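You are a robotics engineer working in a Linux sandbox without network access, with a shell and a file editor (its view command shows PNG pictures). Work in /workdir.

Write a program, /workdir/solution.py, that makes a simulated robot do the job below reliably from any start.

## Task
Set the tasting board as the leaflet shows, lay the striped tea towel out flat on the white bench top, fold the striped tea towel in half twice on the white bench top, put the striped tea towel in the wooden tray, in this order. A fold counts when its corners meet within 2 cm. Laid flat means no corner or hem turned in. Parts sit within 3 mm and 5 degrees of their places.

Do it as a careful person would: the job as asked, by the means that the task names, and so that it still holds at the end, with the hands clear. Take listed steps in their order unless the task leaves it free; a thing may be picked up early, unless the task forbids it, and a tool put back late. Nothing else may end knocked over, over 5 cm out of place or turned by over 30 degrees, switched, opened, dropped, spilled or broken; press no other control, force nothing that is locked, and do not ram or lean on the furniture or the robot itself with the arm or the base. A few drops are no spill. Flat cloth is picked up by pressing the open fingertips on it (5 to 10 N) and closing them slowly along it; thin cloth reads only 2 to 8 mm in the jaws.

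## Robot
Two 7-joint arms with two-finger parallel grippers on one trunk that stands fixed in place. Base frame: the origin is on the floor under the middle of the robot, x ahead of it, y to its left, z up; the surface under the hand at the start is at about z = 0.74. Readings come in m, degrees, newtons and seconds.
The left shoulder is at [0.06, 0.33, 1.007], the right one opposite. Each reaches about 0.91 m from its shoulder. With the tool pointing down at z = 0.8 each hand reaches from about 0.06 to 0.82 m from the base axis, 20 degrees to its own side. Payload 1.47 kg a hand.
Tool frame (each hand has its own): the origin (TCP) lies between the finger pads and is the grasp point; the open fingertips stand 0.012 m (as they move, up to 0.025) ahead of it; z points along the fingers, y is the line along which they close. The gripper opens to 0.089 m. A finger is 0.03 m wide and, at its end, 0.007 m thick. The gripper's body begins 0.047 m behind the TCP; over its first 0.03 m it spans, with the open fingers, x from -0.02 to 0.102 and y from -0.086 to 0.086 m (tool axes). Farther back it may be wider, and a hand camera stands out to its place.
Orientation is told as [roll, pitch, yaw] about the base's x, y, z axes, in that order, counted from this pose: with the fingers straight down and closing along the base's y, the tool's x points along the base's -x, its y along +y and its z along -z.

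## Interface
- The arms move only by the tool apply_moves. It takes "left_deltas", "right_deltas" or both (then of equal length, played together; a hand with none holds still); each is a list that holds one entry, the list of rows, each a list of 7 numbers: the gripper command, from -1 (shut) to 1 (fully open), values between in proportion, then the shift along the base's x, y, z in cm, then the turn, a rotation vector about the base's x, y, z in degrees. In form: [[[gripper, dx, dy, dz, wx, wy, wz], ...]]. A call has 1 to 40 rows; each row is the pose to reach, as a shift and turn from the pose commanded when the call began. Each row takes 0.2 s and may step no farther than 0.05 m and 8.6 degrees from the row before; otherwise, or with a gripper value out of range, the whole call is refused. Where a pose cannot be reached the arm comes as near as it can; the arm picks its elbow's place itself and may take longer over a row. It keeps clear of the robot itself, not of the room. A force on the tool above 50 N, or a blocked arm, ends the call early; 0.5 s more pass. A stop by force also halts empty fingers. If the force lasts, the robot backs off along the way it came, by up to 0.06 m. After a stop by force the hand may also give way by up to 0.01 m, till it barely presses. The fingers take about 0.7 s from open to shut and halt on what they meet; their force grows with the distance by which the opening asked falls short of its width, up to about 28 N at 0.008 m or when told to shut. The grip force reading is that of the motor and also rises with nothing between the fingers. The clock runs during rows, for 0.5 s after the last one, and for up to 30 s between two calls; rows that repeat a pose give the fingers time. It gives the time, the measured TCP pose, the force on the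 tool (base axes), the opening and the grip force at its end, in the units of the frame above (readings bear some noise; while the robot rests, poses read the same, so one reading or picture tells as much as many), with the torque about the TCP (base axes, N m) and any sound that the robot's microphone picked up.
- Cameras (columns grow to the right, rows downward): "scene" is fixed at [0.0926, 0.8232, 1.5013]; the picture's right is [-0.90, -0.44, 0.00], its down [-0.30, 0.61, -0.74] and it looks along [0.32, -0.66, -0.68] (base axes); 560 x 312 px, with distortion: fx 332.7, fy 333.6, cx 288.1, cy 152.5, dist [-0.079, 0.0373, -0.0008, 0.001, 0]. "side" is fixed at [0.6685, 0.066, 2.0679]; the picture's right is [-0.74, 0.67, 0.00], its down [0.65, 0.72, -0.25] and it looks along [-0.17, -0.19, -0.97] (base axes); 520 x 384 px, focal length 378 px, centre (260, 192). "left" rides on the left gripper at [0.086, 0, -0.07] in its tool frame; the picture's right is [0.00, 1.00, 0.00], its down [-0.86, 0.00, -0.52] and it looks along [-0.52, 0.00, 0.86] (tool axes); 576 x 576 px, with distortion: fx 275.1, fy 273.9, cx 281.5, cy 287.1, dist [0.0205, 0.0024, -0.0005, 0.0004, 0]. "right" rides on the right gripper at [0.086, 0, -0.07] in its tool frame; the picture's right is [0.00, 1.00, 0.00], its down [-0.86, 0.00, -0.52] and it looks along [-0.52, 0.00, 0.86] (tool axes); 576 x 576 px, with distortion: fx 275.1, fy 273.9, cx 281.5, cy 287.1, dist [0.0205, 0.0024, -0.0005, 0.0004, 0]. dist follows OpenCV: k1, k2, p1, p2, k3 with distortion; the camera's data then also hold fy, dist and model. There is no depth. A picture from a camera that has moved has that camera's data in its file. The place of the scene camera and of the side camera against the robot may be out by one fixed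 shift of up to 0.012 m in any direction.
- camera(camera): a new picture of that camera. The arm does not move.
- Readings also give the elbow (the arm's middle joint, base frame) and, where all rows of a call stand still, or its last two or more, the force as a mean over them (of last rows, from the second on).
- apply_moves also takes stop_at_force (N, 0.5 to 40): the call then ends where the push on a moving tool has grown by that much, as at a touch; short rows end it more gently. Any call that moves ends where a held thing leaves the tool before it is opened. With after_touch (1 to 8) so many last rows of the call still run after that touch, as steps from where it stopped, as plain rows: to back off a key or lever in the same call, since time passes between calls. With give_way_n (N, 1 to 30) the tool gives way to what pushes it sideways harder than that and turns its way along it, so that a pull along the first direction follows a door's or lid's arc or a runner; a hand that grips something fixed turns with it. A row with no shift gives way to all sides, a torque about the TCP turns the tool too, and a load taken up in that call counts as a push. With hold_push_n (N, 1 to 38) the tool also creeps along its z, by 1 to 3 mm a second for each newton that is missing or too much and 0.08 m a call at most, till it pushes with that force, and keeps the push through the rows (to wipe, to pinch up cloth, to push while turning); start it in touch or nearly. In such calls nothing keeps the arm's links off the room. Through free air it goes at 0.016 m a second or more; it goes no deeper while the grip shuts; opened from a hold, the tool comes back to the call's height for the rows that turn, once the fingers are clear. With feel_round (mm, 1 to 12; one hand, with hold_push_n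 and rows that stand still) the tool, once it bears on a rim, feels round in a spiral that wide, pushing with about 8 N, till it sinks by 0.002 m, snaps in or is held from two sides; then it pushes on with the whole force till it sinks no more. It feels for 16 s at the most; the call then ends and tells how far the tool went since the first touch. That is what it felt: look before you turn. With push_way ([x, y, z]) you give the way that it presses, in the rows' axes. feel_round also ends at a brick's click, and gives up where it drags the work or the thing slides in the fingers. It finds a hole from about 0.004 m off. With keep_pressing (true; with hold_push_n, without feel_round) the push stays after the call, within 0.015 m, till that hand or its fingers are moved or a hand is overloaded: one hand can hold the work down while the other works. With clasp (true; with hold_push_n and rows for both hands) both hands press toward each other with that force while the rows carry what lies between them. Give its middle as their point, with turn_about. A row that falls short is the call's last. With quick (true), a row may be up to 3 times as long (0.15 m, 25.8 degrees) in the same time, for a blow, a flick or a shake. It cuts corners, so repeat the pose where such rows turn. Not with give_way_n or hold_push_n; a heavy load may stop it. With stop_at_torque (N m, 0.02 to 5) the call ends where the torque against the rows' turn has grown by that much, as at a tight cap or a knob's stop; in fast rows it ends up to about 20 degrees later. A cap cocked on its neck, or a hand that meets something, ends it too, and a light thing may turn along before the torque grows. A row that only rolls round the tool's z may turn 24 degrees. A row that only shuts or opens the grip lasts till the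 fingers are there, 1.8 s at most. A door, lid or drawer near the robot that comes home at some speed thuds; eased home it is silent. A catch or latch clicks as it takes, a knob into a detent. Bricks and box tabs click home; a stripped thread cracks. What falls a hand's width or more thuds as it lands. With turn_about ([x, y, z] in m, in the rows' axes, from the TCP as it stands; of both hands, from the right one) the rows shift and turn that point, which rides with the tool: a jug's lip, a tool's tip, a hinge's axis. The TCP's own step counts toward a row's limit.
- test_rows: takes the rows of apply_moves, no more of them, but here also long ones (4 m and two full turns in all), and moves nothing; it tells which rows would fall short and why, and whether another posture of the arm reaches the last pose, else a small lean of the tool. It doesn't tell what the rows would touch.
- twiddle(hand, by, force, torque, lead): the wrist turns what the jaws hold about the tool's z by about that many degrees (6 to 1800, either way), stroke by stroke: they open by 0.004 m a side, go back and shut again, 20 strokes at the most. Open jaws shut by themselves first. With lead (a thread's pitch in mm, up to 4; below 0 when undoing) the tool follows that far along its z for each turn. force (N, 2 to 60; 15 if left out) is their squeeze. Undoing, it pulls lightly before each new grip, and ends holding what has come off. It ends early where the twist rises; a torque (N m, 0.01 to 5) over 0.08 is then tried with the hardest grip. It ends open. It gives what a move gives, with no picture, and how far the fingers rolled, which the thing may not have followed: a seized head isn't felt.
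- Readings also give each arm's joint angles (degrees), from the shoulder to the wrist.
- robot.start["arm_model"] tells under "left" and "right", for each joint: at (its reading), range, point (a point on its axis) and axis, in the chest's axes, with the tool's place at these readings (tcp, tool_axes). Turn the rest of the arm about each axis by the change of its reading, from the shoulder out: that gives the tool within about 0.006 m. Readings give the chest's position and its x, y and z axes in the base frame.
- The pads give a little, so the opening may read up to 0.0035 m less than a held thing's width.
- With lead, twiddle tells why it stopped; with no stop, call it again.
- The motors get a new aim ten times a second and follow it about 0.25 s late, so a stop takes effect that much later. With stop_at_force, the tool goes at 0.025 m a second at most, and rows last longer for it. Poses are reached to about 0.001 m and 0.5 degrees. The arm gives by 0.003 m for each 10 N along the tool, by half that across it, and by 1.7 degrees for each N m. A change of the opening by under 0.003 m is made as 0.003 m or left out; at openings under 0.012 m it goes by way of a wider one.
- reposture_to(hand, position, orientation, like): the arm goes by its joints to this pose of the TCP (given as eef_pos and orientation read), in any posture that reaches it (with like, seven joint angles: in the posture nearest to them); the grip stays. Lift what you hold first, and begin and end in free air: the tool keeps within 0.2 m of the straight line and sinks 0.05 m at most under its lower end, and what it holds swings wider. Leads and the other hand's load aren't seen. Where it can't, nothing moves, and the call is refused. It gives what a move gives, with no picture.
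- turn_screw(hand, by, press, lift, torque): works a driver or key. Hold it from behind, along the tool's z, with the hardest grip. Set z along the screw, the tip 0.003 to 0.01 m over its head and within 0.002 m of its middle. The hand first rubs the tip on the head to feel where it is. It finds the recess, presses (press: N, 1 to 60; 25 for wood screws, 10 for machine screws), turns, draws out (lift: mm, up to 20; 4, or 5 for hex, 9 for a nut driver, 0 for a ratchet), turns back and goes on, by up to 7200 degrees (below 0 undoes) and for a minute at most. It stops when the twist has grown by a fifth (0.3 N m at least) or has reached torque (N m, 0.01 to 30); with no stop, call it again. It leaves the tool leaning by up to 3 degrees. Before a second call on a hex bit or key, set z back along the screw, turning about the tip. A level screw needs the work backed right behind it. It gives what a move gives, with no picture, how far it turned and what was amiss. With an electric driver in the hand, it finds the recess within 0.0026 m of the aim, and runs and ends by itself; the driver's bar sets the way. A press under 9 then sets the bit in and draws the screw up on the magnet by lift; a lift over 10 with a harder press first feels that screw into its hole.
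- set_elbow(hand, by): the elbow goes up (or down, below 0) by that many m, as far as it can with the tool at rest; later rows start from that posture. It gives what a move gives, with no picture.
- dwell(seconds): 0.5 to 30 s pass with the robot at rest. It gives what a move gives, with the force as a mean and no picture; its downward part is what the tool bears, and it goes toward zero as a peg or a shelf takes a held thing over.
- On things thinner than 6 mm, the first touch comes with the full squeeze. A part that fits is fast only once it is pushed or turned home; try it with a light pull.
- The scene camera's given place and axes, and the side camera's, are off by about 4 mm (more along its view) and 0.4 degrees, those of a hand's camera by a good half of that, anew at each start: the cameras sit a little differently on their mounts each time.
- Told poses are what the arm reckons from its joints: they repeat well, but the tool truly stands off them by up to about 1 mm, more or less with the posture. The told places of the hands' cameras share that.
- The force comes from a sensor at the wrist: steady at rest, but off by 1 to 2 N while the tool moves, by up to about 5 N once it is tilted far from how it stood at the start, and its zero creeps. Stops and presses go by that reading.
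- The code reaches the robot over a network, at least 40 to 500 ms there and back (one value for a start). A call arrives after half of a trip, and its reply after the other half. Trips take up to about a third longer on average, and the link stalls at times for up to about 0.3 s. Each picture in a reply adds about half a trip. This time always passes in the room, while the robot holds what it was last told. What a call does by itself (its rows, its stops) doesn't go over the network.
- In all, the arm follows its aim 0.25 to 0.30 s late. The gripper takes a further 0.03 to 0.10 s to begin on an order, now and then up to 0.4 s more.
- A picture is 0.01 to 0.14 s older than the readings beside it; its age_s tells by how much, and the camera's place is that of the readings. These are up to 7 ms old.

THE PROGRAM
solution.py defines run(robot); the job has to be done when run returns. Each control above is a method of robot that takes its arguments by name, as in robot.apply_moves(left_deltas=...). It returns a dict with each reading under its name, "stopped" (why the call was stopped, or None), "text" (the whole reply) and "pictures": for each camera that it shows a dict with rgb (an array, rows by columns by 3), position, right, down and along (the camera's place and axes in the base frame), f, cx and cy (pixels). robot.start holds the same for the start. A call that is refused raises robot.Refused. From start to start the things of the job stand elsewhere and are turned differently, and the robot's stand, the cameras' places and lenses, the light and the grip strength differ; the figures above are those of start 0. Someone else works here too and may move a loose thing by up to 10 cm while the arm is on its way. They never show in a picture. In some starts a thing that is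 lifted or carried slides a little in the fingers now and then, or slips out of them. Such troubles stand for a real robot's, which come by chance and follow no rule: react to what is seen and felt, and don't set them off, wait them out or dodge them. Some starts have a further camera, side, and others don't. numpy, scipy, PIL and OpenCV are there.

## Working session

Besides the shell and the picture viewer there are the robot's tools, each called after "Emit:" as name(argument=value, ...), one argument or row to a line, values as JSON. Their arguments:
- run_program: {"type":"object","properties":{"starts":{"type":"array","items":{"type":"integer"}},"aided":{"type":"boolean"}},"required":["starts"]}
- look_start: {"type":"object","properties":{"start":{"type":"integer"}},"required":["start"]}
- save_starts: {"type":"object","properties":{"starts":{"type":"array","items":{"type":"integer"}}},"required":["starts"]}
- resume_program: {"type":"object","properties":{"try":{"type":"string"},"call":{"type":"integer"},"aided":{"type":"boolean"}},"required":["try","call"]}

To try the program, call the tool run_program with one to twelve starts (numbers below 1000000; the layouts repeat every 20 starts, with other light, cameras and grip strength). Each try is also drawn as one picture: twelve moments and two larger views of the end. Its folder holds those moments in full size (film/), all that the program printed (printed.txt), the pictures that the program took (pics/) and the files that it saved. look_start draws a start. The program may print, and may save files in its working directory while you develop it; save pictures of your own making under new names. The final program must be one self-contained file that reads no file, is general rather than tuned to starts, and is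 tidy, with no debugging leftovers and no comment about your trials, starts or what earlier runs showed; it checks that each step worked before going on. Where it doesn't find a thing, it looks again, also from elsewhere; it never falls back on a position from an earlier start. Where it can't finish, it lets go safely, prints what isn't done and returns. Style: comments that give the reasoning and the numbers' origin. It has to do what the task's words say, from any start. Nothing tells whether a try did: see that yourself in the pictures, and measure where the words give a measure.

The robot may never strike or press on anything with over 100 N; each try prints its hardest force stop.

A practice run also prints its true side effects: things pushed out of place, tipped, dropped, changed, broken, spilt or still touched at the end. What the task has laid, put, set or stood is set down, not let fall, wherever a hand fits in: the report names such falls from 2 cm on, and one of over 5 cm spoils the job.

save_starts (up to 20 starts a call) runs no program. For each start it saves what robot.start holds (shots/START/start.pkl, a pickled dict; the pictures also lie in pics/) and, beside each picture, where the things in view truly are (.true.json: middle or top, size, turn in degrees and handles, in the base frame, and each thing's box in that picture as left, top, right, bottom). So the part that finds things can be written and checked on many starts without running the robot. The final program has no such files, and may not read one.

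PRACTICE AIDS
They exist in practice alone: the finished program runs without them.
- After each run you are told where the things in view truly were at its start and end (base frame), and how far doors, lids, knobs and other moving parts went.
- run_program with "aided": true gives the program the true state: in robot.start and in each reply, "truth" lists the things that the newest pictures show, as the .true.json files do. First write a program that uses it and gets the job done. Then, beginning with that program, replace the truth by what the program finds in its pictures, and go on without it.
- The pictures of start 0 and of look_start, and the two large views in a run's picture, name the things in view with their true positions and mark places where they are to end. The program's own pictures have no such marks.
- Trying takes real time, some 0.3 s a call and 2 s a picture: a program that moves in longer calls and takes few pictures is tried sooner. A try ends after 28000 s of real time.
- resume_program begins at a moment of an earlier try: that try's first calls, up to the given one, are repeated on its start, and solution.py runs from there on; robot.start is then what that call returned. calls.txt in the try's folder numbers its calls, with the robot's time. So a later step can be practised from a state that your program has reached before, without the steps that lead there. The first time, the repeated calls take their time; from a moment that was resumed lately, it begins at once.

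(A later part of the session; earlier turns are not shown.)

```bash
cd /workdir && wc -l src/*.py dev/*.py && cat src/80_fold.py
```

```text
   278 src/10_motion.py
   131 src/20_camera.py
   216 src/30_room.py
   106 src/35_bench.py
   331 src/40_board.py
   122 src/50_towel_see.py
   229 src/60_cloth.py
   284 src/70_towel.py
   126 src/80_fold.py
     1 dev/_bench.py
     1 dev/_p.py
     8 dev/b1.py
     9 dev/b2.py
    87 dev/base0.py
    38 dev/dbg.py
    65 dev/draw.py
    11 dev/f1.py
    17 dev/f2.py
    23 dev/fa.py
    37 dev/kin.py
    11 dev/lay.py
    19 dev/ld.py
    75 dev/mock.py
     6 dev/mont.py
    14 dev/ov.py
    13 dev/pin.py
    13 dev/r1.py
    33 dev/r10.py
    52 dev/r11.py
    21 dev/r12.py
    10 dev/r13.py
    17 dev/r14.py
    22 dev/r2.py
    38 dev/r3.py
    50 dev/r4.py
    20 dev/r5.py
    46 dev/r6.py
    28 dev/r7.py
    46 dev/r8.py
    64 dev/r9.py
    26 dev/rc.py
    43 dev/rs.py
    15 dev/t2.py
    18 dev/t3.py
    13 dev/t4.py
    41 dev/t5.py
    10 dev/t6.py
    21 dev/t_edge.py
    16 dev/t_m.py
    12 dev/t_q.py
    26 dev/t_room.py
    14 dev/t_sep.py
    12 dev/t_sw.py
    11 dev/t_tips.py
    20 dev/t_tray.py
    22 dev/t_turn.py
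    16 dev/vw.py
    12 dev/x1.py
     7 dev/x2.py
   115 dev/x3.py
   129 dev/x4.py
    44 dev/x5.py
    42 dev/x6.py
    27 dev/x7.py
    35 dev/x8.py
    68 dev/x_common.py
   114 dev/xc.py
    16 dev/zc.py
     5 dev/zl.py
  3668 total


# ---------------------------------------------------------------------------- folding the towel


class TowelFolder:
    """Each fold is made by pinching both ends of the crease and lifting: the halves fall together."""

    def __init__(self, spreader):
        self.spreader, self.bench = spreader, spreader.bench
        self.arms, self.hands = spreader.arms, spreader.hands

    def corners_in(self, view):
        """Near right, far right, far left, near left."""
        shape = view.rectangle()
        return np.array(sorted(shape.corners, key=lambda c: heading(c - shape.xy)))

    def calibrate(self, middle):
        """Sees the flat towel from three sides; that tells how the right camera sits."""
        self.arms.mount["right"] = np.zeros(6)
        views = [self.spreader.see("right", middle, z, yaw) for yaw, z in ((90, 1.13), (180, 1.08), (270, 1.13))]
        self.arms.mount["right"], corners = fit_mount([(v.plan.pic, v.quadrangle()) for v in views], BENCH_Z + 0.002)
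        log('mount',self.arms.mount['right']); dcorners(self,corners)
        return corners

    def square_up(self, corners):
        """Hanging by one diagonal leaves the weave askew; a pull on the other one rights it."""
        for _ in range(3):
            short, long = sorted((corners[0::2], corners[1::2]), key=lambda ends: dist(*ends))
            lack = dist(*long) - dist(*short)
            log('LOOK lack',lack,tsum(self.spreader))
            if lack < 0.007:
                break
            ends = dict(zip(HANDS, sorted(short, key=lambda c: -c[1])))
            out = {h: unit(ends[h] - ends[OTHER[h]]) for h in HANDS}
            shifts = {h: PAR['pull'] * lack / 2 * out[h] for h in HANDS}
            insets = np.arange(0.045, 0.15, 0.015)
            poses = {h: self.hands.sliding_pose(h, ends[h] - np.outer(insets, out[h]), shifts[h]) for h in HANDS}
            if not all(poses.values()) or room_between(*poses.values()) < 0.015:
                break
            self.hands.slide(poses, shifts)
            corners = self.spreader.look().quadrangle()
        return corners

    def plan_line(self, line):
        way = direction(line.heading)
        spots = dict(zip(HANDS, (line.middle + line.span / 2 * way, line.middle - line.span / 2 * way)))
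        poses = self.hands.plan({h: self.hands.pinch_choices(h, xy, [line.heading + line.flips[h]], 0.05)
                                 for h, xy in spots.items()})
        if not poses:
            raise Failed("the towel's middle is out of reach")
        return poses

    def tip_over(self, hands, way, by):
        """Lets go of an upright crease so that it falls forward."""
        self.arms.grip({h: 0.02 for h in hands})
        poses = {h: self.arms.pose[h].but(xy=self.arms.pose[h].xy + by * way) for h in hands}
        self.arms.move({h: [in_reach(h, p.but(z=p.z + up)) for up in (0.02, 0.07)] for h, p in poses.items()}, step=0.015)

    def fold_first(self, corners):
        near_right, far_right, far_left, near_left = corners
        left, right = (near_left + far_left) / 2, (near_right + far_right) / 2
        line = Line((left + right) / 2, heading(left - right), dist(left, right) - 2 * FROM_ACROSS, dict.fromkeys(HANDS, 0.0))
        self.hands.pinch(self.plan_line(line))
        self.hands.follow([line.holding(0.82), line.holding(0.985)], step=0.025, rest=1)
        way, origin = direction(240.0), self.spreader.origin
        end = origin + (max(0.19, 0.5 - origin[0]), 0.19) + 0.085 * way
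        stations = [line.but(middle=end - back * way, heading=150.0).holding(TOUCH_Z + up)
                    for back, up in ((0.24, 0.2), (0.18, 0.155), (0.048, 0.035), (0.013, 0.006), (0.0, 0.006))]
        self.hands.follow(stations[:1], step=0.025)
        self.arms.settle(stations[0]); dhang(self)
        self.hands.follow(stations[1:], step=0.017, rest=1); dhang(self)
        self.tip_over(HANDS, way, 0.025)

    def fold_second(self, view):
        view = TowelView(Plan(view.plan.pic, BENCH_Z + 0.006, view.centre, 0.25))
        shape = view.rectangle()
        out = shape.axes[0] * np.sign(shape.axes[0, 1])
        way, half = -left_of(out), shape.size[0] / 2
        rel=frame(self,shape.xy+half*out,way,out); rel('before')
        spine, hem = (stripe_edge(view.plan, shape.xy + along * out, way) for along in (PAR['ends'][0] - half, half - PAR['ends'][1]))
        log('edges',1e3*(spine-shape.xy)@way,1e3*(hem-shape.xy)@way)
        line = Line((spine + hem) / 2, heading(hem - spine), dist(spine, hem), {"left": 180.0, "right": 0.0})
        poses = self.plan_line(line)
        poses = {h: p.but(gap=g, z=p.z + 0.002) for (h, p), g in zip(poses.items(), PAR['gaps'])}
        self.hands.approach({h: p.but(z=p.z + 0.035) for h, p in poses.items()})
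        poses = {h: p.but(xy=stripe_edge(Plan(self.arms.picture(h), BENCH_Z + 0.006, p.xy, 0.03), p.xy, way)) for h, p in poses.items()}
        log('own',*[1e3*(p.xy-shape.xy)@way for p in poses.values()])
        self.arms.move({h: p.but(z=p.z + 0.008) for h, p in poses.items()}, step=0.012, rest=1)
        self.hands.gather(poses, PAR['push2'], PAR['lag']); rel('shut'); big(self.arms,'3'); big(self.arms,'3','right')
        self.hands.follow([line.holding(0.82), line.holding(0.935)], step=0.025, rest=1); rel('top'); snap(self.arms,'4',HANDS)
        end = line.middle + 0.05 * way
        stations = [line.but(middle=end - back * way).holding(TOUCH_Z + up) for back, up in PAR['track']]
        self.hands.follow(stations[:1], step=0.025)
        self.arms.settle(stations[0]); rel('hanging')
        self.hands.follow(stations[1:], step=0.017, rest=1); rel('end')
        self.tip_over(HANDS, way, 0.025); rel('off')
        return -out

    def unroll(self, ways, strip):
        """Lets go of scooped edges; the finger ahead makes room for them to spring flat."""
        poses = {h: self.arms.pose[h] for h in ways}
        self.arms.play({h: [in_reach(h, p.but(gap=gap, xy=p.xy + gap / 2 * ways[h])) for gap in (strip + 0.005) * np.array([0.33, 0.67, 1, 1])]
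                        for h, p in poses.items()})
        self.arms.move(self.hands.raised(ways, 0.04), step=0.02, rest=1)

    def carry(self, shape, way):
        """Takes the folded towel by its closed short edge, which lies this way, and draws it into the tray."""
        out = shape.axes[1] * np.sign(shape.axes[1] @ way)
        strip = PAR['strip3']
        pin = shape.xy + (shape.size[1] / 2 - strip) * out
        rel=frame(self,None,out,-left_of(out)); rel('before')
        yaw = wind("right", pin, heading(out) - 90.0); log('yaw',yaw)
        self.hands.scoop({"right": Scoop(pin, -out, yaw, 0.0045)}, strip + 0.012); rel('shut'); big(self.arms,'6','right')
        tray = self.bench.tray
        along = tray.axes[1] * -np.sign(tray.axes[1, 0])
        end = tray.xy + (shape.size[1] / 2 - strip) * along
        at = lambda back, up: {"right": in_reach("right", Pose(end - back * along, TOUCH_Z + up, yaw + wrap(heading(along) - heading(out)), gap=0.0))}
        free = shape.size[1] - strip
        self.hands.follow([{"right": in_reach("right", Pose(pin - back * out, TOUCH_Z + up, yaw, gap=0.0))}
                           for back, up in ((0.005, 0.03), (0.06, 0.12), (0.1, free + 0.04))], step=0.02, rest=1)
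        rel('lifted'); log(self.arms.gap('right')); snap(self.arms,'7')
        self.hands.follow([at(free + 0.03, free + 0.04)], step=0.02, rest=3)
        rel=frame(self,None,along,-left_of(along)); rel('hanging')
        self.hands.follow([at(free + 0.02, free + 0.005), at(free - 0.03, free - 0.03), at(0.04, 0.04), at(0.012, 0.016), at(0.0, 0.016)], step=0.017, rest=1); rel('laid'); snap(self.arms,'8')
        self.unroll({"right": along}, strip); rel('off')
```

```bash
cd /workdir && cat src/60_cloth.py && cat dev/r14.py dev/f2.py dev/_p.py
```

```text
# ---------------------------------------------------------------------------- holding cloth

TOUCH_Z = 0.7665      # the TCP's height with nearly shut fingertips on a layer of cloth
HANG_Z = 1.18         # the towel's length hangs free from here
HOLDING = 0.0013      # empty jaws read less, a doubled layer 0.002 or more
PINCH_GAP = 0.048     # a narrower strip is too stiff to buckle up between the fingers
HALF_FINGER = 0.015
OTHER = {"left": "right", "right": "left"}
PARKED = {"left": Pose((0.33, 0.55), 1.02, 200), "right": Pose((0.36, -0.6), 1.02, 160)}
PARKED_JOINTS = [-40, -15, 0, 125, 0, 72, 0]   # the elbow straight above the line of the arm


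class Slipped(Failed):
    """The cloth is not in every hand that should have it."""


class Line:
    """Two hands on a line, with their fingers closing across it.

    The heading points from the right hand to the left; flips: each hand's yaw against it.
    """

    def __init__(self, middle, heading, span, flips):
        self.middle, self.heading, self.span, self.flips = np.array(middle), heading, span, flips

    @classmethod
    def through(cls, poses, flips):
        left, right = poses["left"].xy, poses["right"].xy
        return cls((left + right) / 2, wrap(heading(left - right) - 90.0) + 90.0, dist(left, right), flips)

    def but(self, **changes):
        return Line(**{**vars(self), **changes})

    def holding(self, z, tilt=0.0):
        """Shut hands, leaned as little as reach and the room between them call for.

        The tilt, in degrees, raises the line's left end.
        """
        way = direction(self.heading)
        level, rise = self.span / 2 * direction(tilt)
        for splay in range(0, 31, 5):
            poses = {}
            for hand, side in zip(HANDS, (1, -1)):
                xy = self.middle + side * level * way
                lean = tilt * way + splay * unit(0.7 * unit(xy - SHOULDER[hand]) - side * way)
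                yaw = within_turn(hand, xy, self.heading + self.flips[hand])
                poses[hand] = in_reach(hand, Pose(xy, z + side * rise, yaw, lean, 0.0))
            if room_between(*poses.values()) > 0.012:
                break
        return poses


def within_turn(hand, xy, yaw):
    """The nearest yaw that keeps the last joint (175 degrees each way) off its stops."""
    return np.clip(yaw, mid_yaw(hand, xy) - 162, mid_yaw(hand, xy) + 162)


class Scoop:
    """The inner fingertip holds a pile down at the pin; the outer one stands on the bench."""

    def __init__(self, pin, inward, yaw, thick, hold=0.0, pitch=0.0):
        self.pin, self.inward, self.yaw = pin, inward, yaw
        self.thick, self.hold, self.pitch = thick, hold, pitch

    def pose(self, gap):
        roll, tip = np.arcsin(self.thick / (max(gap, 0.01) + 0.007)), fingertip(gap)
        pitch = np.radians(self.pitch)
        xy = self.pin - (tip * np.sin(roll) + gap / 2 * np.cos(roll)) * self.inward
        z = self.thick + tip * np.cos(roll) * np.cos(pitch) - gap / 2 * np.sin(roll) + HALF_FINGER * abs(np.sin(pitch))
        return Pose(xy - tip * np.sin(pitch) * direction(self.yaw), BENCH_Z - 0.001 + z, self.yaw,
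                    np.degrees(roll) * self.inward + self.pitch * direction(self.yaw), gap)

    def share(self, force, torque, gap):
        """How much of a press the inner fingertip bears, by where its line meets the bench."""
        lever = -(torque[:2] @ left_of(self.inward) + fingertip(gap) * force[:2] @ self.inward) / force[2]
        return 0.5 + lever / (gap + 0.007)


def moved(pose, start, end):
    """The pose, changed as from start to end."""
    return Pose(*(p + b - a for p, a, b in zip(pose._fields(), start._fields(), end._fields()))).but(gap=end.gap)


class ClothHands:
    """Pinching, lifting and laying cloth."""

    def __init__(self, bench):
        self.bench, self.arms = bench, bench.arms

    @property
    def holders(self):
        return [h for h in HANDS if self.arms.pose[h].gap == 0.0 and self.arms.gap(h) >= HOLDING]

    def pinch_choices(self, hand, spot, yaws, gap=PINCH_GAP):
        """The poses that can pinch a spot, each with its cost; the best yaws come first.

        The hand may pitch, but not roll: that would lift one finger off the cloth.
        """
        choices = []
        for rank, yaw in enumerate(yaws):
            for pitch in (0, 7, -7, 14, -14, 21, -21, 28, -28):
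                pose = Pose(spot, TOUCH_Z + 0.0002 * abs(pitch), wind(hand, spot, yaw), pitch * direction(yaw), gap)
                if (pose.yaw == within_turn(hand, spot, pose.yaw) and spot[0] > self.bench.edge + 0.012
                        and NEAREST < stretch(hand, pose) < FARTHEST + 0.012
                        and self.bench.clearance(hand_points(pose)) > 0.003):
                    choices.append((abs(pitch) + 4 * rank, pose))
        return sorted(choices, key=lambda c: c[0])

    def plan(self, choices):
        """The cheapest poses that leave room between the hands; None if there are none."""
        both = [choices.get(h, [(0.0, self.arms.pose[h])])[:30] for h in HANDS]
        for _, left, right in sorted(((a + b, l, r) for a, l in both[0] for b, r in both[1]),
                                     key=lambda plan: plan[0]):
            if room_between(left, right) > 0.015:
                return {h: p for h, p in zip(HANDS, (left, right)) if h in choices}
        return None

    def approach(self, poses):
        """Each hand turns to its yaw while it is still well apart from the other one."""
        goals = {**self.arms.pose, **poses}
        for hand in sorted(poses, reverse=True):
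            away = 0.06 * unit(goals[hand].xy - goals[OTHER[hand]].xy)
            self.bench.travel({hand: poses[hand].but(xy=poses[hand].xy + away, z=0.9)})
        if not self.arms.move({h: [p.but(z=0.85), p.but(z=p.z + 0.012)] for h, p in poses.items()},
                              step=0.025, rest=1):
            raise Failed("a hand did not get to the cloth")

    def pinch(self, poses):
        self.approach(poses)
        self.gather(poses)

    def gather(self, poses, push=7, lag=0):
        """Presses the open fingertips on the cloth and shuts them slowly along it."""
        for _ in range(3):
            # The fingers are only told a row at a time if the rows differ in place, too.
            closing = [1, 1, 1, 1, 0.85, 0.7, 0.55, 0.4, 0.25, 0, 0, 0]
            shares = {"left": [1] * lag + closing, "right": closing + [0] * lag}
            self.arms.play({h: [self.arms.pose[h].but(gap=poses[h].gap * share,
                                                      xy=self.arms.pose[h].xy + (0.0002 * (k % 2) * (k > 3), 0))
                                for k, share in enumerate(shares[h])] for h in poses}, hold_push_n=push)
            log('pinched',*[self.arms.gap(h) for h in poses])
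            poses = {h: p.but(gap=p.gap + 0.008) for h, p in poses.items() if h not in self.holders}
            if not poses:
                return
            self.arms.move({h: p.but(z=p.z + 0.012, gap=0.0) for h, p in poses.items()})
            self.arms.grip({h: p.gap for h, p in poses.items()})
        raise Slipped("the cloth could not be pinched")

    def scoop(self, scoops, gap, near=False):
        """One fingertip holds a pile down, while the other pushes its edge up into the jaws.

        A pinch from above takes the lower layers only by chance; this takes them all.
        """
        arms, push = self.arms, PAR['push']
        poses = {h: s.pose(gap) for h, s in scoops.items()}
        if near: arms.move({h:[p.but(z=p.z+0.025),p.but(z=p.z+0.008)] for h,p in poses.items()},step=0.02,rest=2)
        else: self.approach({h: p.but(z=p.z - 0.004) for h, p in poses.items()})
        free = {h: arms.load(h) for h in scoops}
        arms.play({h: [arms.pose[h]] * 10 for h in scoops}, hold_push_n=push)
        log('down',*[f"{h[0]} t{1e3*s.thick:.1f} z{1e3*(arms.pose[h].z-s.pose(gap).z):.1f} F{(arms.load(h)-free[h])[0,2]:.0f} s{s.share(*(arms.load(h) - free[h]), gap):.2f}" for h,s in scoops.items()])
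        rows = {}
        for hand, s in scoops.items():
            gaps = np.linspace(gap, max(s.hold, 0.008), int((gap - 0.008) / 0.0045) + 1)
            path = [moved(arms.pose[hand], s.pose(gap), s.pose(g)) for g in gaps]
            path += [path[-1].but(xy=path[-1].xy + 0.002 * (s.hold == 0) * s.inward)] * 3
            # The arm follows a row later than the fingers do.
            rows[hand] = [p.but(gap=g) for p, g in zip(path, [gap, *gaps, s.hold, s.hold])]
        for _ in range(4):
            if arms.play(rows, hold_push_n=push):
                break
            # As the cloth buckles, the robot may take it for lost and stop.
            gap = max(map(arms.gap, scoops)); log('stop',gap)
            left = max(2, *(sum(p.gap < arms.gap(h) for p in path) for h, path in rows.items()))
            rows = {h: path[-left:] for h, path in rows.items()}
            rows = {h: [arms.pose[h].but(z=path[0].z - 0.001, gap=max(arms.gap(h) - 0.0005, path[-1].gap))] * 3 + path
                    for h, path in rows.items()}
        log('scooped',*[arms.gap(h) for h in scoops])

    def follow(self, stations, step=0.03, rest=0, **options):
        """Takes the holding hands through these poses; raises Slipped if one is empty then."""
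        self.arms.move({h: [s[h] for s in stations] for h in stations[0]}, step, 7.0, rest, **options)
        if any(self.arms.gap(h) < HOLDING for h in stations[0]):
            log('SLIPPED',*[self.arms.gap(h) for h in stations[0]])
            raise Slipped("the cloth slipped from the fingers")

    def clear(self, poses):
        """These poses, each raised till the hand could open there without touching anything."""
        poses = dict(poses)
        for hand in poses:
            while self.bench.clearance(hand_points(poses[hand].but(gap=0.045))) < 0.006:
                poses[hand] = poses[hand].but(z=poses[hand].z + 0.005)
        return poses

    def raised(self, hands, by):
        return {h: in_reach(h, self.arms.pose[h].but(z=self.arms.pose[h].z + by)) for h in hands}

    def release(self, hands, gap=0.045):
        self.arms.grip({h: gap for h in hands})
        self.arms.move(self.raised(hands, 0.04), step=0.02)

    def sliding_pose(self, hand, spots, shift):
        """Fingertips on the first of these spots from which they can go on freely; or None."""
        for xy in spots:
            ends = [in_reach(hand, Pose(at, TOUCH_Z, mid_yaw(hand, xy), gap=0.03)) for at in (xy, xy + shift)]
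            pose = max(ends, key=lambda p: np.linalg.norm(p.lean))
            lowest = hand_points(pose)[:, 2].min()
            pose = pose.but(xy=xy - 0.02 * pose.axes[:2, 2], z=pose.z + BENCH_Z - lowest - 0.004)
            if all(self.bench.clearance(hand_points(pose) + (*(t * shift), 0.0)) > 0.008 for t in (0, 0.5, 1)):
                return pose
        return None

    def slide(self, poses, shifts):
        """Presses the fingertips on flat cloth and draws it along the bench."""
        self.approach(poses)
        self.arms.play({h: [self.arms.pose[h].but(xy=self.arms.pose[h].xy + t * shifts[h])
                            for t in (0, 0, 0, *np.linspace(0, 1, 10), 1)] for h in poses}, hold_push_n=4)
        self.arms.move(self.raised(poses, 0.04), step=0.02)

    def park(self, hand):
        """Takes an empty hand out of the other one's way and view."""
        pose = self.arms.pose[hand]
        if dist(pose.xy, PARKED[hand].xy) > 0.01:
            away = 0.07 * unit(pose.xy - self.arms.pose[OTHER[hand]].xy)
            self.bench.travel({hand: pose.but(xy=pose.xy + away, z=max(pose.z, 0.95))})
            self.bench.travel({hand: PARKED[hand]})
        if self.arms.elbow_is_out(hand):
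            self.arms.repose(hand, PARKED_JOINTS)
def run(robot):
    S=Spy(robot); A=Arms(S); B=Bench(A); load_bench(B,BENCH_DATA); save_bench(B); A.mount['right']=np.array([-0.001,0.0004,-0.0002,-0.0018,-0.0004,0.0004])
    PAR.update(push=16,push2=8,lag=2,gaps=(0.052,0.052),ends=(0.019,0.021),track=((0.235,0.15),(0.21,0.118),(0.15,0.108),(0.048,0.035),(0.013,0.008),(0.0,0.008)),strip3=0.045,carry=0); PAR.update(EXP)
    try:
        W=TowelSpreader(B); log('TOWEL call',S.n,'origin',W.origin,'mid',W.middle)
        F=TowelFolder(W); H=W.hands
        v=W.look()
        if v.area>0.08: F.fold_first(v.quadrangle()); v=W.look()
        if v.area>0.045:
            report(W,v,'f1'); way=F.fold_second(v); v=W.look()
        else: way=direction(240)
        report(W,v,'f2')
        if not PAR['carry']: return
        F.carry(v.rectangle(),way)
        v=W.see('right',B.tray.xy,1.05); dlook(W,v); report(W,v,'tray')
    except Exception as e:
        import traceback; log(traceback.format_exc())
def run(robot):
    S=Spy(robot); A=Arms(S); B=Bench(A)
    rng=np.random.default_rng(int(1e4*(A.pose['left'].xy.sum()+A.pose['right'].z))+2); ch=lambda *a:a[rng.integers(len(a))]
    PAR.update(rounds=12,tmax=700,flat=0.011,taut=1.2,pull=ch(1.0,1.8),ups=(0.0042,0.0034,0.0027),ov=0.009,gap3=0.07,inside=ch(0.035,0.05),roll=ch(0,6),push3=5,high=ch(0.15,0.09))
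    try:
        B.survey(); BoardSetter(B).run(); save_bench(B)
        W=TowelSpreader(B); log('TOWEL call',S.n,'origin',W.origin)
        F=TowelFolder(W)
        v=W.spread_out(); log('FLAT',A.reply['clock'],*[f'{k}={PAR[k]}' for k in ('pull','inside','roll','high')])
        F.fold_first(F.square_up(F.calibrate(v.centre)))
        v=W.look(); report(W,v,'f1')
        way=F.fold_second(v.rectangle())
        v=W.look(); report(W,v,'f2')
        F.carry(v.rectangle(),way)
        v=W.see('right',B.tray.xy,1.05); dlook(W,v); report(W,v,'tray')
    except Exception as e:
        import traceback; log(traceback.format_exc())
EXP={}
```

```bash
cd /workdir && cat src/70_towel.py src/50_towel_see.py
```

```text
# ---------------------------------------------------------------------------- laying the towel out

# A pinch raises a pleat. At a corner it is made this far in from the edge that it runs along
# and from the other one, so that both fingertips bear fully on the cloth.
FROM_ALONG, FROM_ACROSS = 0.028, 0.019

# The hand's yaw against the hands' line at which the cloth is not twisted, when they hold a
# diagonal and when they hold a short hem; at_corner: it has pinched a corner that lay open.
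Grip = namedtuple("Grip", "flip hem_flip at_corner")


class TowelSpreader:
    def __init__(self, bench):
        self.bench, self.arms, self.hands = bench, bench.arms, ClothHands(bench)
        # The towel has room only with its length along x, in the lane between tray and board.
        # Places on the bench count from the lane's near right corner.
        self.origin = np.array([bench.edge + 0.018, bench.tray.corners[:, 1].max()])
        width = bench.board.corners[:, 1].min() - self.origin[1]
        self.middle = min(width / 2, 0.185)
        self.lane = self.origin + (TOWEL_LENGTH / 2, self.middle)
        self.grips = {}   # of the hands that hold, in the order of taking hold

    def see(self, hand, middle, z=1.14, yaw=180):
        if self.arms.elbow_is_out(hand):
            self.hands.park(hand)
        pic = self.bench.look_at(hand, middle - 0.03 * direction(yaw), z, yaw)
        return TowelView(Plan(pic, BENCH_Z + 0.002, middle, 0.4))

    def look(self):
        """The whole towel from above, wherever it is."""
        self.bench.rise(HANDS)
        self.hands.park("left")
        middle, z, view = self.lane, 1.14, None
        for aside in ((-0.1, 0.25), (0.0, -0.3), (-0.15, 0.0), (0.0, 0.0)):
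            seen = self.see("right", middle, z)
            view = seen if seen.found else view
            if seen.found and seen.whole:
                break
            middle, z = seen.centre if seen.found else self.lane + aside, 1.17
        if view is None:
            raise Failed("the towel was not found")
        dlook(self,view)
        return view

    def spread_out(self):
        """Lays the towel flat, and gives the view that shows it so."""
        for _ in range(PAR.get('rounds',12)):
            view = self.look()
            faults = self.faults(view)
            log('faults',faults)
            if faults is not None and faults.max() < PAR.get('flat',0.009):
                return view
            if self.arms.reply['clock']>PAR['tmax']: break
            try:
                if not any(self.lay_from(*hem) for hem in self.short_hems(view, faults is not None)):
                    self.unfurl(view)
            except Failed as e:
                log('EXC',e)
            self.put_down()
        raise Failed("the towel does not lie flat")

    def faults(self, view):
        """How far the near corners, the far ones and the hems are drawn in; None if it isn't spread."""
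        shape = view.rectangle()
        if view.area < 0.8 * TOWEL_LENGTH * TOWEL_WIDTH or abs(shape.axes[1, 0]) < 0.85:
            return None
        short = np.maximum((TOWEL_WIDTH, TOWEL_LENGTH) - shape.size, 0.0)
        corners = shape.corners
        hems = view.gap_to(np.linspace(corners, np.roll(corners, 1, 0), 9)[1:-1].reshape(-1, 2))
        corners = view.gap_to(corners[np.argsort(corners[:, 0])])
        return np.array([corners[:2].max(), corners[2:].max(), hems.max(), *short])

    def short_hems(self, view, spread):
        """The hems that can be taken: left corner, right corner and the way the towel runs from them."""
        hems = []
        if spread:
            shape = view.rectangle()
            side = shape.axes[1] * np.sign(shape.axes[1, 0])
            corners = sorted(sorted(shape.corners, key=lambda c: c[0])[:2], key=lambda c: -c[1])
            for k, hem in enumerate((-left_of(side), left_of(side))):
                # A corner that is turned in is taken where the cloth now ends.
                tip = view.outline[np.argmin((view.outline - corners[k]) @ (side + hem))]
                corners[k] = corners[k] if dist(tip, corners[k]) < 0.006 else tip
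            hems.append((*corners, side))
        tips = [t for t in view.tips() if t.is_open]
        return hems + [(a.xy, b.xy, unit(a.side + b.side)) for a in tips for b in tips
                       if a.xy[1] > b.xy[1] and a.ends_hem_at(b.xy, 0.27) and b.ends_hem_at(a.xy, 0.27)]

    def lay_from(self, left, right, side):
        """Takes a hem by its corners and lays the towel out. False if they are out of reach."""
        way = left_of(side) * np.sign(left_of(side) @ (left - right))
        spots = {"left": left - FROM_ACROSS * way, "right": right + FROM_ACROSS * way}
        poses = self.hands.plan({h: self.hands.pinch_choices(h, xy + FROM_ALONG * side, [heading(way), heading(-way)])
                                 for h, xy in spots.items()})
        if poses:
            log('HEM'); dwhich(self,left,right)
            self.hands.pinch(poses)
            flips = {h: 180.0 * (abs(wrap(p.yaw - heading(way))) > 90) for h, p in poses.items()}
            self.lay_out(self.lift(Line.through(poses, flips)))
        return bool(poses)

    def unfurl(self, view):
        """Goes hand over hand from corner to corner, and lays the towel down from a short hem.

        What hangs lowest from any spot is a corner, and from a corner it is the opposite one.
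        Held by that diagonal and laid down, the towel shows its other two corners.
        """
        self.take_first(view)
        for count in range(4):
            if not self.trail(*self.grips):
                return
            line = self.draw_taut({h: g.flip for h, g in self.grips.items()})
            # Between the grips at two corners, a long edge measures 0.35 and the diagonal 0.43.
            if line.span > (0.335 if all(g.at_corner for g in self.grips.values()) else 0.385):
                break
            older, newer = self.grips
            worse = newer if count == 0 and self.grips[older].at_corner else older
            self.hands.follow([line.but(middle=self.lane, span=min(line.span, 0.2)).holding(HANG_Z + 0.03)], 0.04)
            self.let_go(worse)
        else:
            return
        if self.lay_diagonal(line):
            line = self.draw_taut({h: g.hem_flip for h, g in self.grips.items()})
            if line.span < 0.29 and all(g.at_corner for g in self.grips.values()):
                self.lay_out(line)
            elif line.span < 0.29:
                self.lay_away(line)

    def let_go(self, hand):
        self.hands.release([hand])
        del self.grips[hand]

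    def take(self, hand, tip, toward, depth=0.022):
        """Pinches a tip, with the pleat pointing toward where the other hand is to hold.

        Of the two triangles that hang from a diagonal, the one beside a pleat curls up. The
        left one is wanted, so at a corner the left hand pleats along the long edge and the
        right hand along the hem. False if the hand cannot get at the tip.
        """
        spot, turns = tip.xy + depth * tip.inward, (0, 20, -20, 40, -40)
        if tip.is_open:
            toward, across = (tip.side, tip.hem) if hand == "left" else (tip.hem, tip.side)
            spot, turns = tip.xy + FROM_ALONG * across + FROM_ACROSS * toward, (0, 10, -10)
        sense = 1 if hand == "right" else -1
        along = heading(sense * toward)
        hem = heading(sense * tip.hem) if tip.is_open else along
        first = along if abs(wrap(along - hem - 45)) < 90 else along + 180
        yaws = [first + flip + turn for flip in (0, 180) for turn in turns]
        poses = self.hands.plan({hand: self.hands.pinch_choices(hand, spot, yaws)})
        if poses:
            log('take',hand[0],round(100*tip.match),'yaw',round(poses[hand].yaw)); dwhich(self,tip.xy)
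            self.hands.pinch(poses)
            flip = 180.0 * (abs(wrap(poses[hand].yaw - along)) > 90)
            # With its camera toward the chest, the hand would have no room at the bench's edge.
            hem_flip = max(wrap(along + flip - hem - 45) + 45, -30.0)
            # What passed for a corner may be a fold's end; its pleat is then 3.6 mm or more.
            self.grips[hand] = Grip(flip, hem_flip, tip.is_open and self.arms.gap(hand) < 0.0042)
        return bool(poses)

    def take_first(self, view):
        """Takes the likeliest corner, with the left hand if it reaches: that one is to keep it."""
        self.grips = {}
        tips = sorted(view.tips(), key=lambda t: -t.match - t.is_open - 1.5 * dist(t.xy, view.centre))
        for tip in tips + [Tip(view.centre, direction(0), 0.0)]:
            for hand in HANDS:
                if self.hands.pinch_choices(hand, tip.xy + 0.02 * tip.inward, range(0, 360, 30)):
                    self.hands.park(OTHER[hand])
                    # Of a heap, the fingers should get no more than the outermost fold.
                    if self.take(hand, tip, tip.inward, depth=0.012):
                        return
        raise Failed("the hands cannot get at the towel")

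    def trail(self, hand):
        """Hangs the towel from this hand and draws it out; True once the other hand has its end."""
        # The longest free stretch of the bench runs from behind the tray to before the board.
        start, end = self.origin + {"left": [(0.28, 0.12), (0.03, 0.48)], "right": [(0.11, 0.29), (0.42, -0.04)]}[hand]
        pose, other = self.arms.pose[hand], OTHER[hand]
        stations = [{hand: in_reach(hand, pose.but(z=max(pose.z, 0.95)))}]
        for t, z in ((0.0, 1.27), (0.12, 1.21), (0.85, 0.9), (1.0, 0.83)):
            xy = start + t * (end - start)
            stations.append({hand: in_reach(hand, Pose(xy, z, within_turn(hand, xy, 125.0 + self.grips[hand].flip), gap=0.0))})
        self.hands.park(other)
        self.hands.follow(stations[:2], step=0.04, rest=4)
        self.hands.follow(stations[2:], step=0.04)
        view = self.see(other, start + 0.2 * (end - start))
        log('trail',hand[0]); dlook(self,view)
        tips = [t for t in view.tips() if dist(t.xy, end) > 0.14] if view.found else []
        tips.sort(key=lambda t: -dist(t.xy, end) - 0.05 * t.match - 0.07 * (t.match > 0.86))
        return any(self.take(other, tip, end - tip.xy) for tip in tips[:3])

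    def lift(self, line):
        """Lifts the towel with both hands till it hangs free over the lane. Gives their line."""
        held = line.but(middle=self.origin + (0.1, self.middle), heading=90.0, span=max(line.span, 0.18))
        halfway = line.but(middle=(line.middle + held.middle) / 2, heading=(line.heading + 90.0) / 2)
        self.hands.follow([self.hands.raised(HANDS, 0.04)], step=0.02)
        self.hands.follow([halfway.holding(1.03), held.holding(HANG_Z)], step=0.035, rest=2)
        return held

    def draw_taut(self, flips):
        """Lifts the towel and parts the hands till they feel it pull. Gives their line."""
        line = Line.through(self.arms.pose, flips)
        line = self.lift(line.but(span=line.span - 0.01))
        self.hands.follow([line.but(span=0.49).holding(HANG_Z)], step=0.003, stop_at_force=PAR['taut'])
        log('span',Line.through(self.arms.pose,flips).span,*[h[0]+str(int(flips[h]))+'uc'[int(g.at_corner)] for h,g in self.grips.items()])
        return line.but(span=Line.through(self.arms.pose, flips).span - 0.003)

    def lay(self, line, y, track):
        """Lays the hanging towel down. track: the hands' x in the lane and height over the bench."""
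        stations = [self.hands.clear(line.but(middle=self.origin + (x, y)).holding(TOUCH_Z + up)) for x, up in track]
        self.hands.follow(stations[:1], step=0.03, rest=4)
        self.hands.follow(stations[1:])

    def lay_diagonal(self, line):
        """Lays down the two triangles, 0.235 deep, that hang from a diagonal.

        True once the right hand has the tip of the left one; else both hands have let go.
        """
        # The right hand stops above the tray, so that the left tip stays clear of the board.
        deeper = 0.0 if line.span > 0.385 else 0.05
        self.lay(line, 0.16, [(0.33 + deeper, 0.26 + deeper), (0.25 + deeper, 0.2 + deeper), (0.06, 0.035)])
        self.let_go("right")
        view = self.see("right", self.origin + (0.2, 0.17))
        dlook(self,view)
        held = self.arms.pose["left"].xy
        tips = view.tips() if view.found else []
        for tip in tips:
            tip.is_open = tip.match > 0.6 and tip.ends_hem_at(held, 0.185)
            if tip.is_open and self.take("right", tip, tip.hem):
                return True
        # A tip that has curled up is known by its place, if the left hand has a true corner.
        tips = [t for t in tips if 0.19 < dist(t.xy, held) < 0.28 and -50 < heading(t.xy - held) < -5]
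        for tip in sorted(tips, key=lambda t: -t.xy[0])[:1] if self.grips["left"].at_corner else []:
            log('by place')
            if self.take("right", tip, unit(held - tip.xy)):
                return True
        self.arms.move(self.hands.clear({"left": in_reach("left", self.arms.pose["left"].but(z=TOUCH_Z + 0.01))}))
        self.let_go("left")
        return False

    def lay_away(self, line):
        """Draws the free hem up over the bench's edge, which smooths it; it stays within reach."""
        start = max(-0.045, 0.19 - self.origin[0])
        self.lay(line, self.middle - 0.015, [(start, 0.415), (start, 0.345), (0.108, 0.255), (0.338, 0.035), (0.378, 0.008)])
        self.hands.release(HANDS, 0.03)

    def lay_out(self, line):
        """Lays the towel down from a short hem, the free hem first and at the far end.

        Let go on the bench, the held hem would stay pleated. So it is let go beyond the
        bench's edge, where it falls straight, and the towel is then drawn back on.
        """
        self.lay(line, self.middle, [(0.43, 0.385), (0.32, 0.325), (0.03, 0.04), (-0.035, 0.02)])
        self.hands.release(HANDS)
        self.draw_on(self.look())

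    def draw_on(self, view):
        """Draws the towel by its far hem till all of it lies on the bench."""
        shape = view.rectangle()
        far = sorted(sorted(shape.corners, key=lambda c: -c[0])[:2], key=lambda c: -c[1])
        shift = np.array([self.origin[0] + TOWEL_LENGTH + 0.002 - np.mean(far, 0)[0], 0.0])
        insets = np.arange(0.045, 0.2, 0.015)
        poses = {h: self.hands.sliding_pose(h, corner + np.outer(insets, unit(shape.xy - corner)), shift)
                 for h, corner in zip(HANDS, far)}
        if not all(poses.values()) or room_between(*poses.values()) < 0.015:
            poses = {"right": self.hands.sliding_pose("right", np.mean(far, 0) - np.outer(insets - 0.02, (1, 0)), shift)}
        log('slide',shift[0],len(poses))
        if all(poses.values()):
            self.hands.slide(poses, dict.fromkeys(poses, shift))

    def put_down(self):
        """Lowers what the hands still hold over the lane and lets go."""
        holders = self.hands.holders
        if len(holders) == 2:
            self.arms.grip({holders.pop(): 0.045})
        for hand in holders:
            self.bench.rise([OTHER[hand]])
            self.hands.park(OTHER[hand])
            pose = self.arms.pose[hand]
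            xy = np.clip(pose.xy, self.lane - (0.1, 0.05), self.lane + (0.1, 0.05))
            self.arms.move({hand: [in_reach(hand, Pose(xy, z, within_turn(hand, xy, pose.yaw), gap=0.0))
                                   for z in (max(pose.z, 0.87), 0.79)]}, step=0.03)
            self.hands.release([hand])


# ---------------------------------------------------------------------------- seeing the towel

# The towel, measured lying flat: the stripes run along its length; each edge band is blue.
TOWEL_LENGTH, TOWEL_WIDTH = 0.395, 0.294
STRIPE_PERIOD, WHITE_STRIPE, EDGE_BANDS = 0.038, 0.0125, (0.026, 0.016)


def is_blue(colour):
    """Lit folds still have twice as much blue as red; the bluest shadows have 1.3 times."""
    return (colour[..., 2] > 1.6 * colour[..., 0]) & (colour[..., 2] > 0.25)


def stripe_edge(plan, xy, way):
    """The place, moved along this way onto the edge of a stripe if one is within 6 mm."""
    steps = np.arange(-0.006, 0.0061, 0.001)
    spots = xy + np.outer(steps, way)[:, None] + np.outer(np.arange(-0.01, 0.011, 0.002), left_of(way))
    change = np.diff(is_blue(plan.sample(plan.colour, spots)).mean(1))
    return xy + way * (change @ (steps[1:] - 0.0005) / change.sum() if abs(change.sum()) > 0.7 else 0.0)


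class Tip:
    """A point that sticks out of the towel's outline.

    match is near 1 where the stripes round it are those of a corner lying open; side and
    hem are then the ways in which the long edge and the short one run from it.
    """

    def __init__(self, xy, inward, match, side=None, hem=None):
        self.xy, self.inward, self.match, self.side, self.hem = xy, inward, match, side, hem
        self.is_open = match > 0.75

    def ends_hem_at(self, xy, least):
        """Whether this corner's short hem runs to that place, and is at least so long."""
        return least < dist(self.xy, xy) < 0.31 and self.hem @ unit(xy - self.xy) > 0.9


class TowelView:
    """The towel's blue stripes and outline in a plan of the bench."""

    def __init__(self, plan):
        self.plan = plan
        blue = plan.opened(is_blue(plan.colour) & plan.seen, 0.003)
        blobs = plan.outlines(plan.closed(blue, 0.031))   # bridges the white stripes
        self.found = bool(blobs) and area_of(blobs[0]) > 0.002
        if self.found:
            self.outline = blobs[0]
            self.mask = plan.filled(self.outline)
            self.blue = blue & self.mask
            self.area = area_of(self.outline)
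            self.centre = plan.xy[self.mask].mean(0)
            self.whole = plan.shows_all(self.outline)

    def rectangle(self):
        """The rectangle that most of the outline lies on; its yaw is that of its shorter side."""
        def block(p):
            return Block(p[:2], BENCH_Z, p[2:4], np.degrees(p[4]))

        first = Block.round_outline(self.outline, BENCH_Z)
        fit = least_squares(lambda p: block(p).beside(self.outline) / 0.0015,
                            [*first.xy, *(first.size - 0.002), np.radians(first.yaw)],
                            x_scale=0.002, loss="cauchy")
        return block(fit.x)

    def quadrangle(self):
        """Where lines along the four sides meet: near right, far right, far left, near left."""
        shape = self.rectangle()
        corners = np.array(sorted(shape.corners, key=lambda c: heading(c - shape.xy)))
        sides = []
        for start, end in zip(corners, np.roll(corners, -1, 0)):
            way = unit(end - start)
            along, aside = ((self.outline - start) @ np.column_stack([way, left_of(way)])).T
            near = (abs(aside) < 0.015) & (along > 0.02) & (along < dist(start, end) - 0.02)
            # White stripes end at a hem unseen, which dents it: the outer part is what counts.
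            for _ in range(2):
                fit = np.polyfit(along[near], aside[near], 1)
                near &= aside < np.polyval(fit, along) + 0.0005
            normal = left_of(way) - fit[0] * way
            sides.append((normal, normal @ start + fit[1]))
        return np.array([np.linalg.solve([a[0], b[0]], [a[1], b[1]])
                         for a, b in zip(sides[-1:] + sides, sides)])

    def gap_to(self, places):
        """How far each place is from the outline."""
        return np.linalg.norm(self.outline - np.asarray(places)[:, None], axis=2).min(1)

    def tips(self):
        """The outline's convex points, each tried against the pattern of a corner."""
        line, reach = self.outline, int(0.024 / self.plan.cell)
        chord = (np.roll(line, reach, 0) + np.roll(line, -reach, 0)) / 2
        jut = np.linalg.norm(chord - line, axis=1) * self.plan.sample(self.mask, chord)
        tips = []
        for i in np.argsort(-jut):
            if jut[i] < 0.0075:
                break
            if all(dist(line[i], t.xy) > 0.022 for t in tips):
                tips.append(self._as_corner(line[i], unit(chord[i] - line[i])))
        return tips

    def _as_corner(self, xy, inward):
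        # A patch of 45 by 62 mm from the corner on takes in the edge band, the first white
        # stripe and part of the next blue one; a 10 mm margin round it has to be bare bench.
        u, v = (a.ravel() for a in np.meshgrid(np.arange(-0.0085, 0.045, 0.003),
                                               np.arange(-0.0085, 0.062, 0.003)))
        shifts = np.stack(np.meshgrid(*[np.arange(-0.004, 0.0041, 0.002)] * 2), -1).reshape(-1, 2)
        best = Tip(xy, inward, 0.0)
        for band in EDGE_BANDS:
            inside = (u > 0) & (v > 0)
            stripe = inside & ((v < band) | ((v - band) % STRIPE_PERIOD > WHITE_STRIPE))
            parts = (stripe, inside & ~stripe, (u < 0) & (v > 0), v < 0)
            for side in (1, -1):
                for turn in np.arange(-28.0, 29.0, 4.0):
                    along = direction(heading(inward) - 45 * side + turn)
                    across = side * left_of(along)
                    patch = np.outer(u, along) + np.outer(v, across)
                    right = self.plan.sample(self.blue, xy + shifts[:, None] + patch) == stripe
                    score = np.prod([right[:, part].mean(1) for part in parts], axis=0)
                    k = np.argmax(score)
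                    if score[k] > best.match:
                        best = Tip(xy + shifts[k], unit(along + across), score[k], along, across)
        return best if best.match > 0.5 else Tip(xy, inward, best.match)
```

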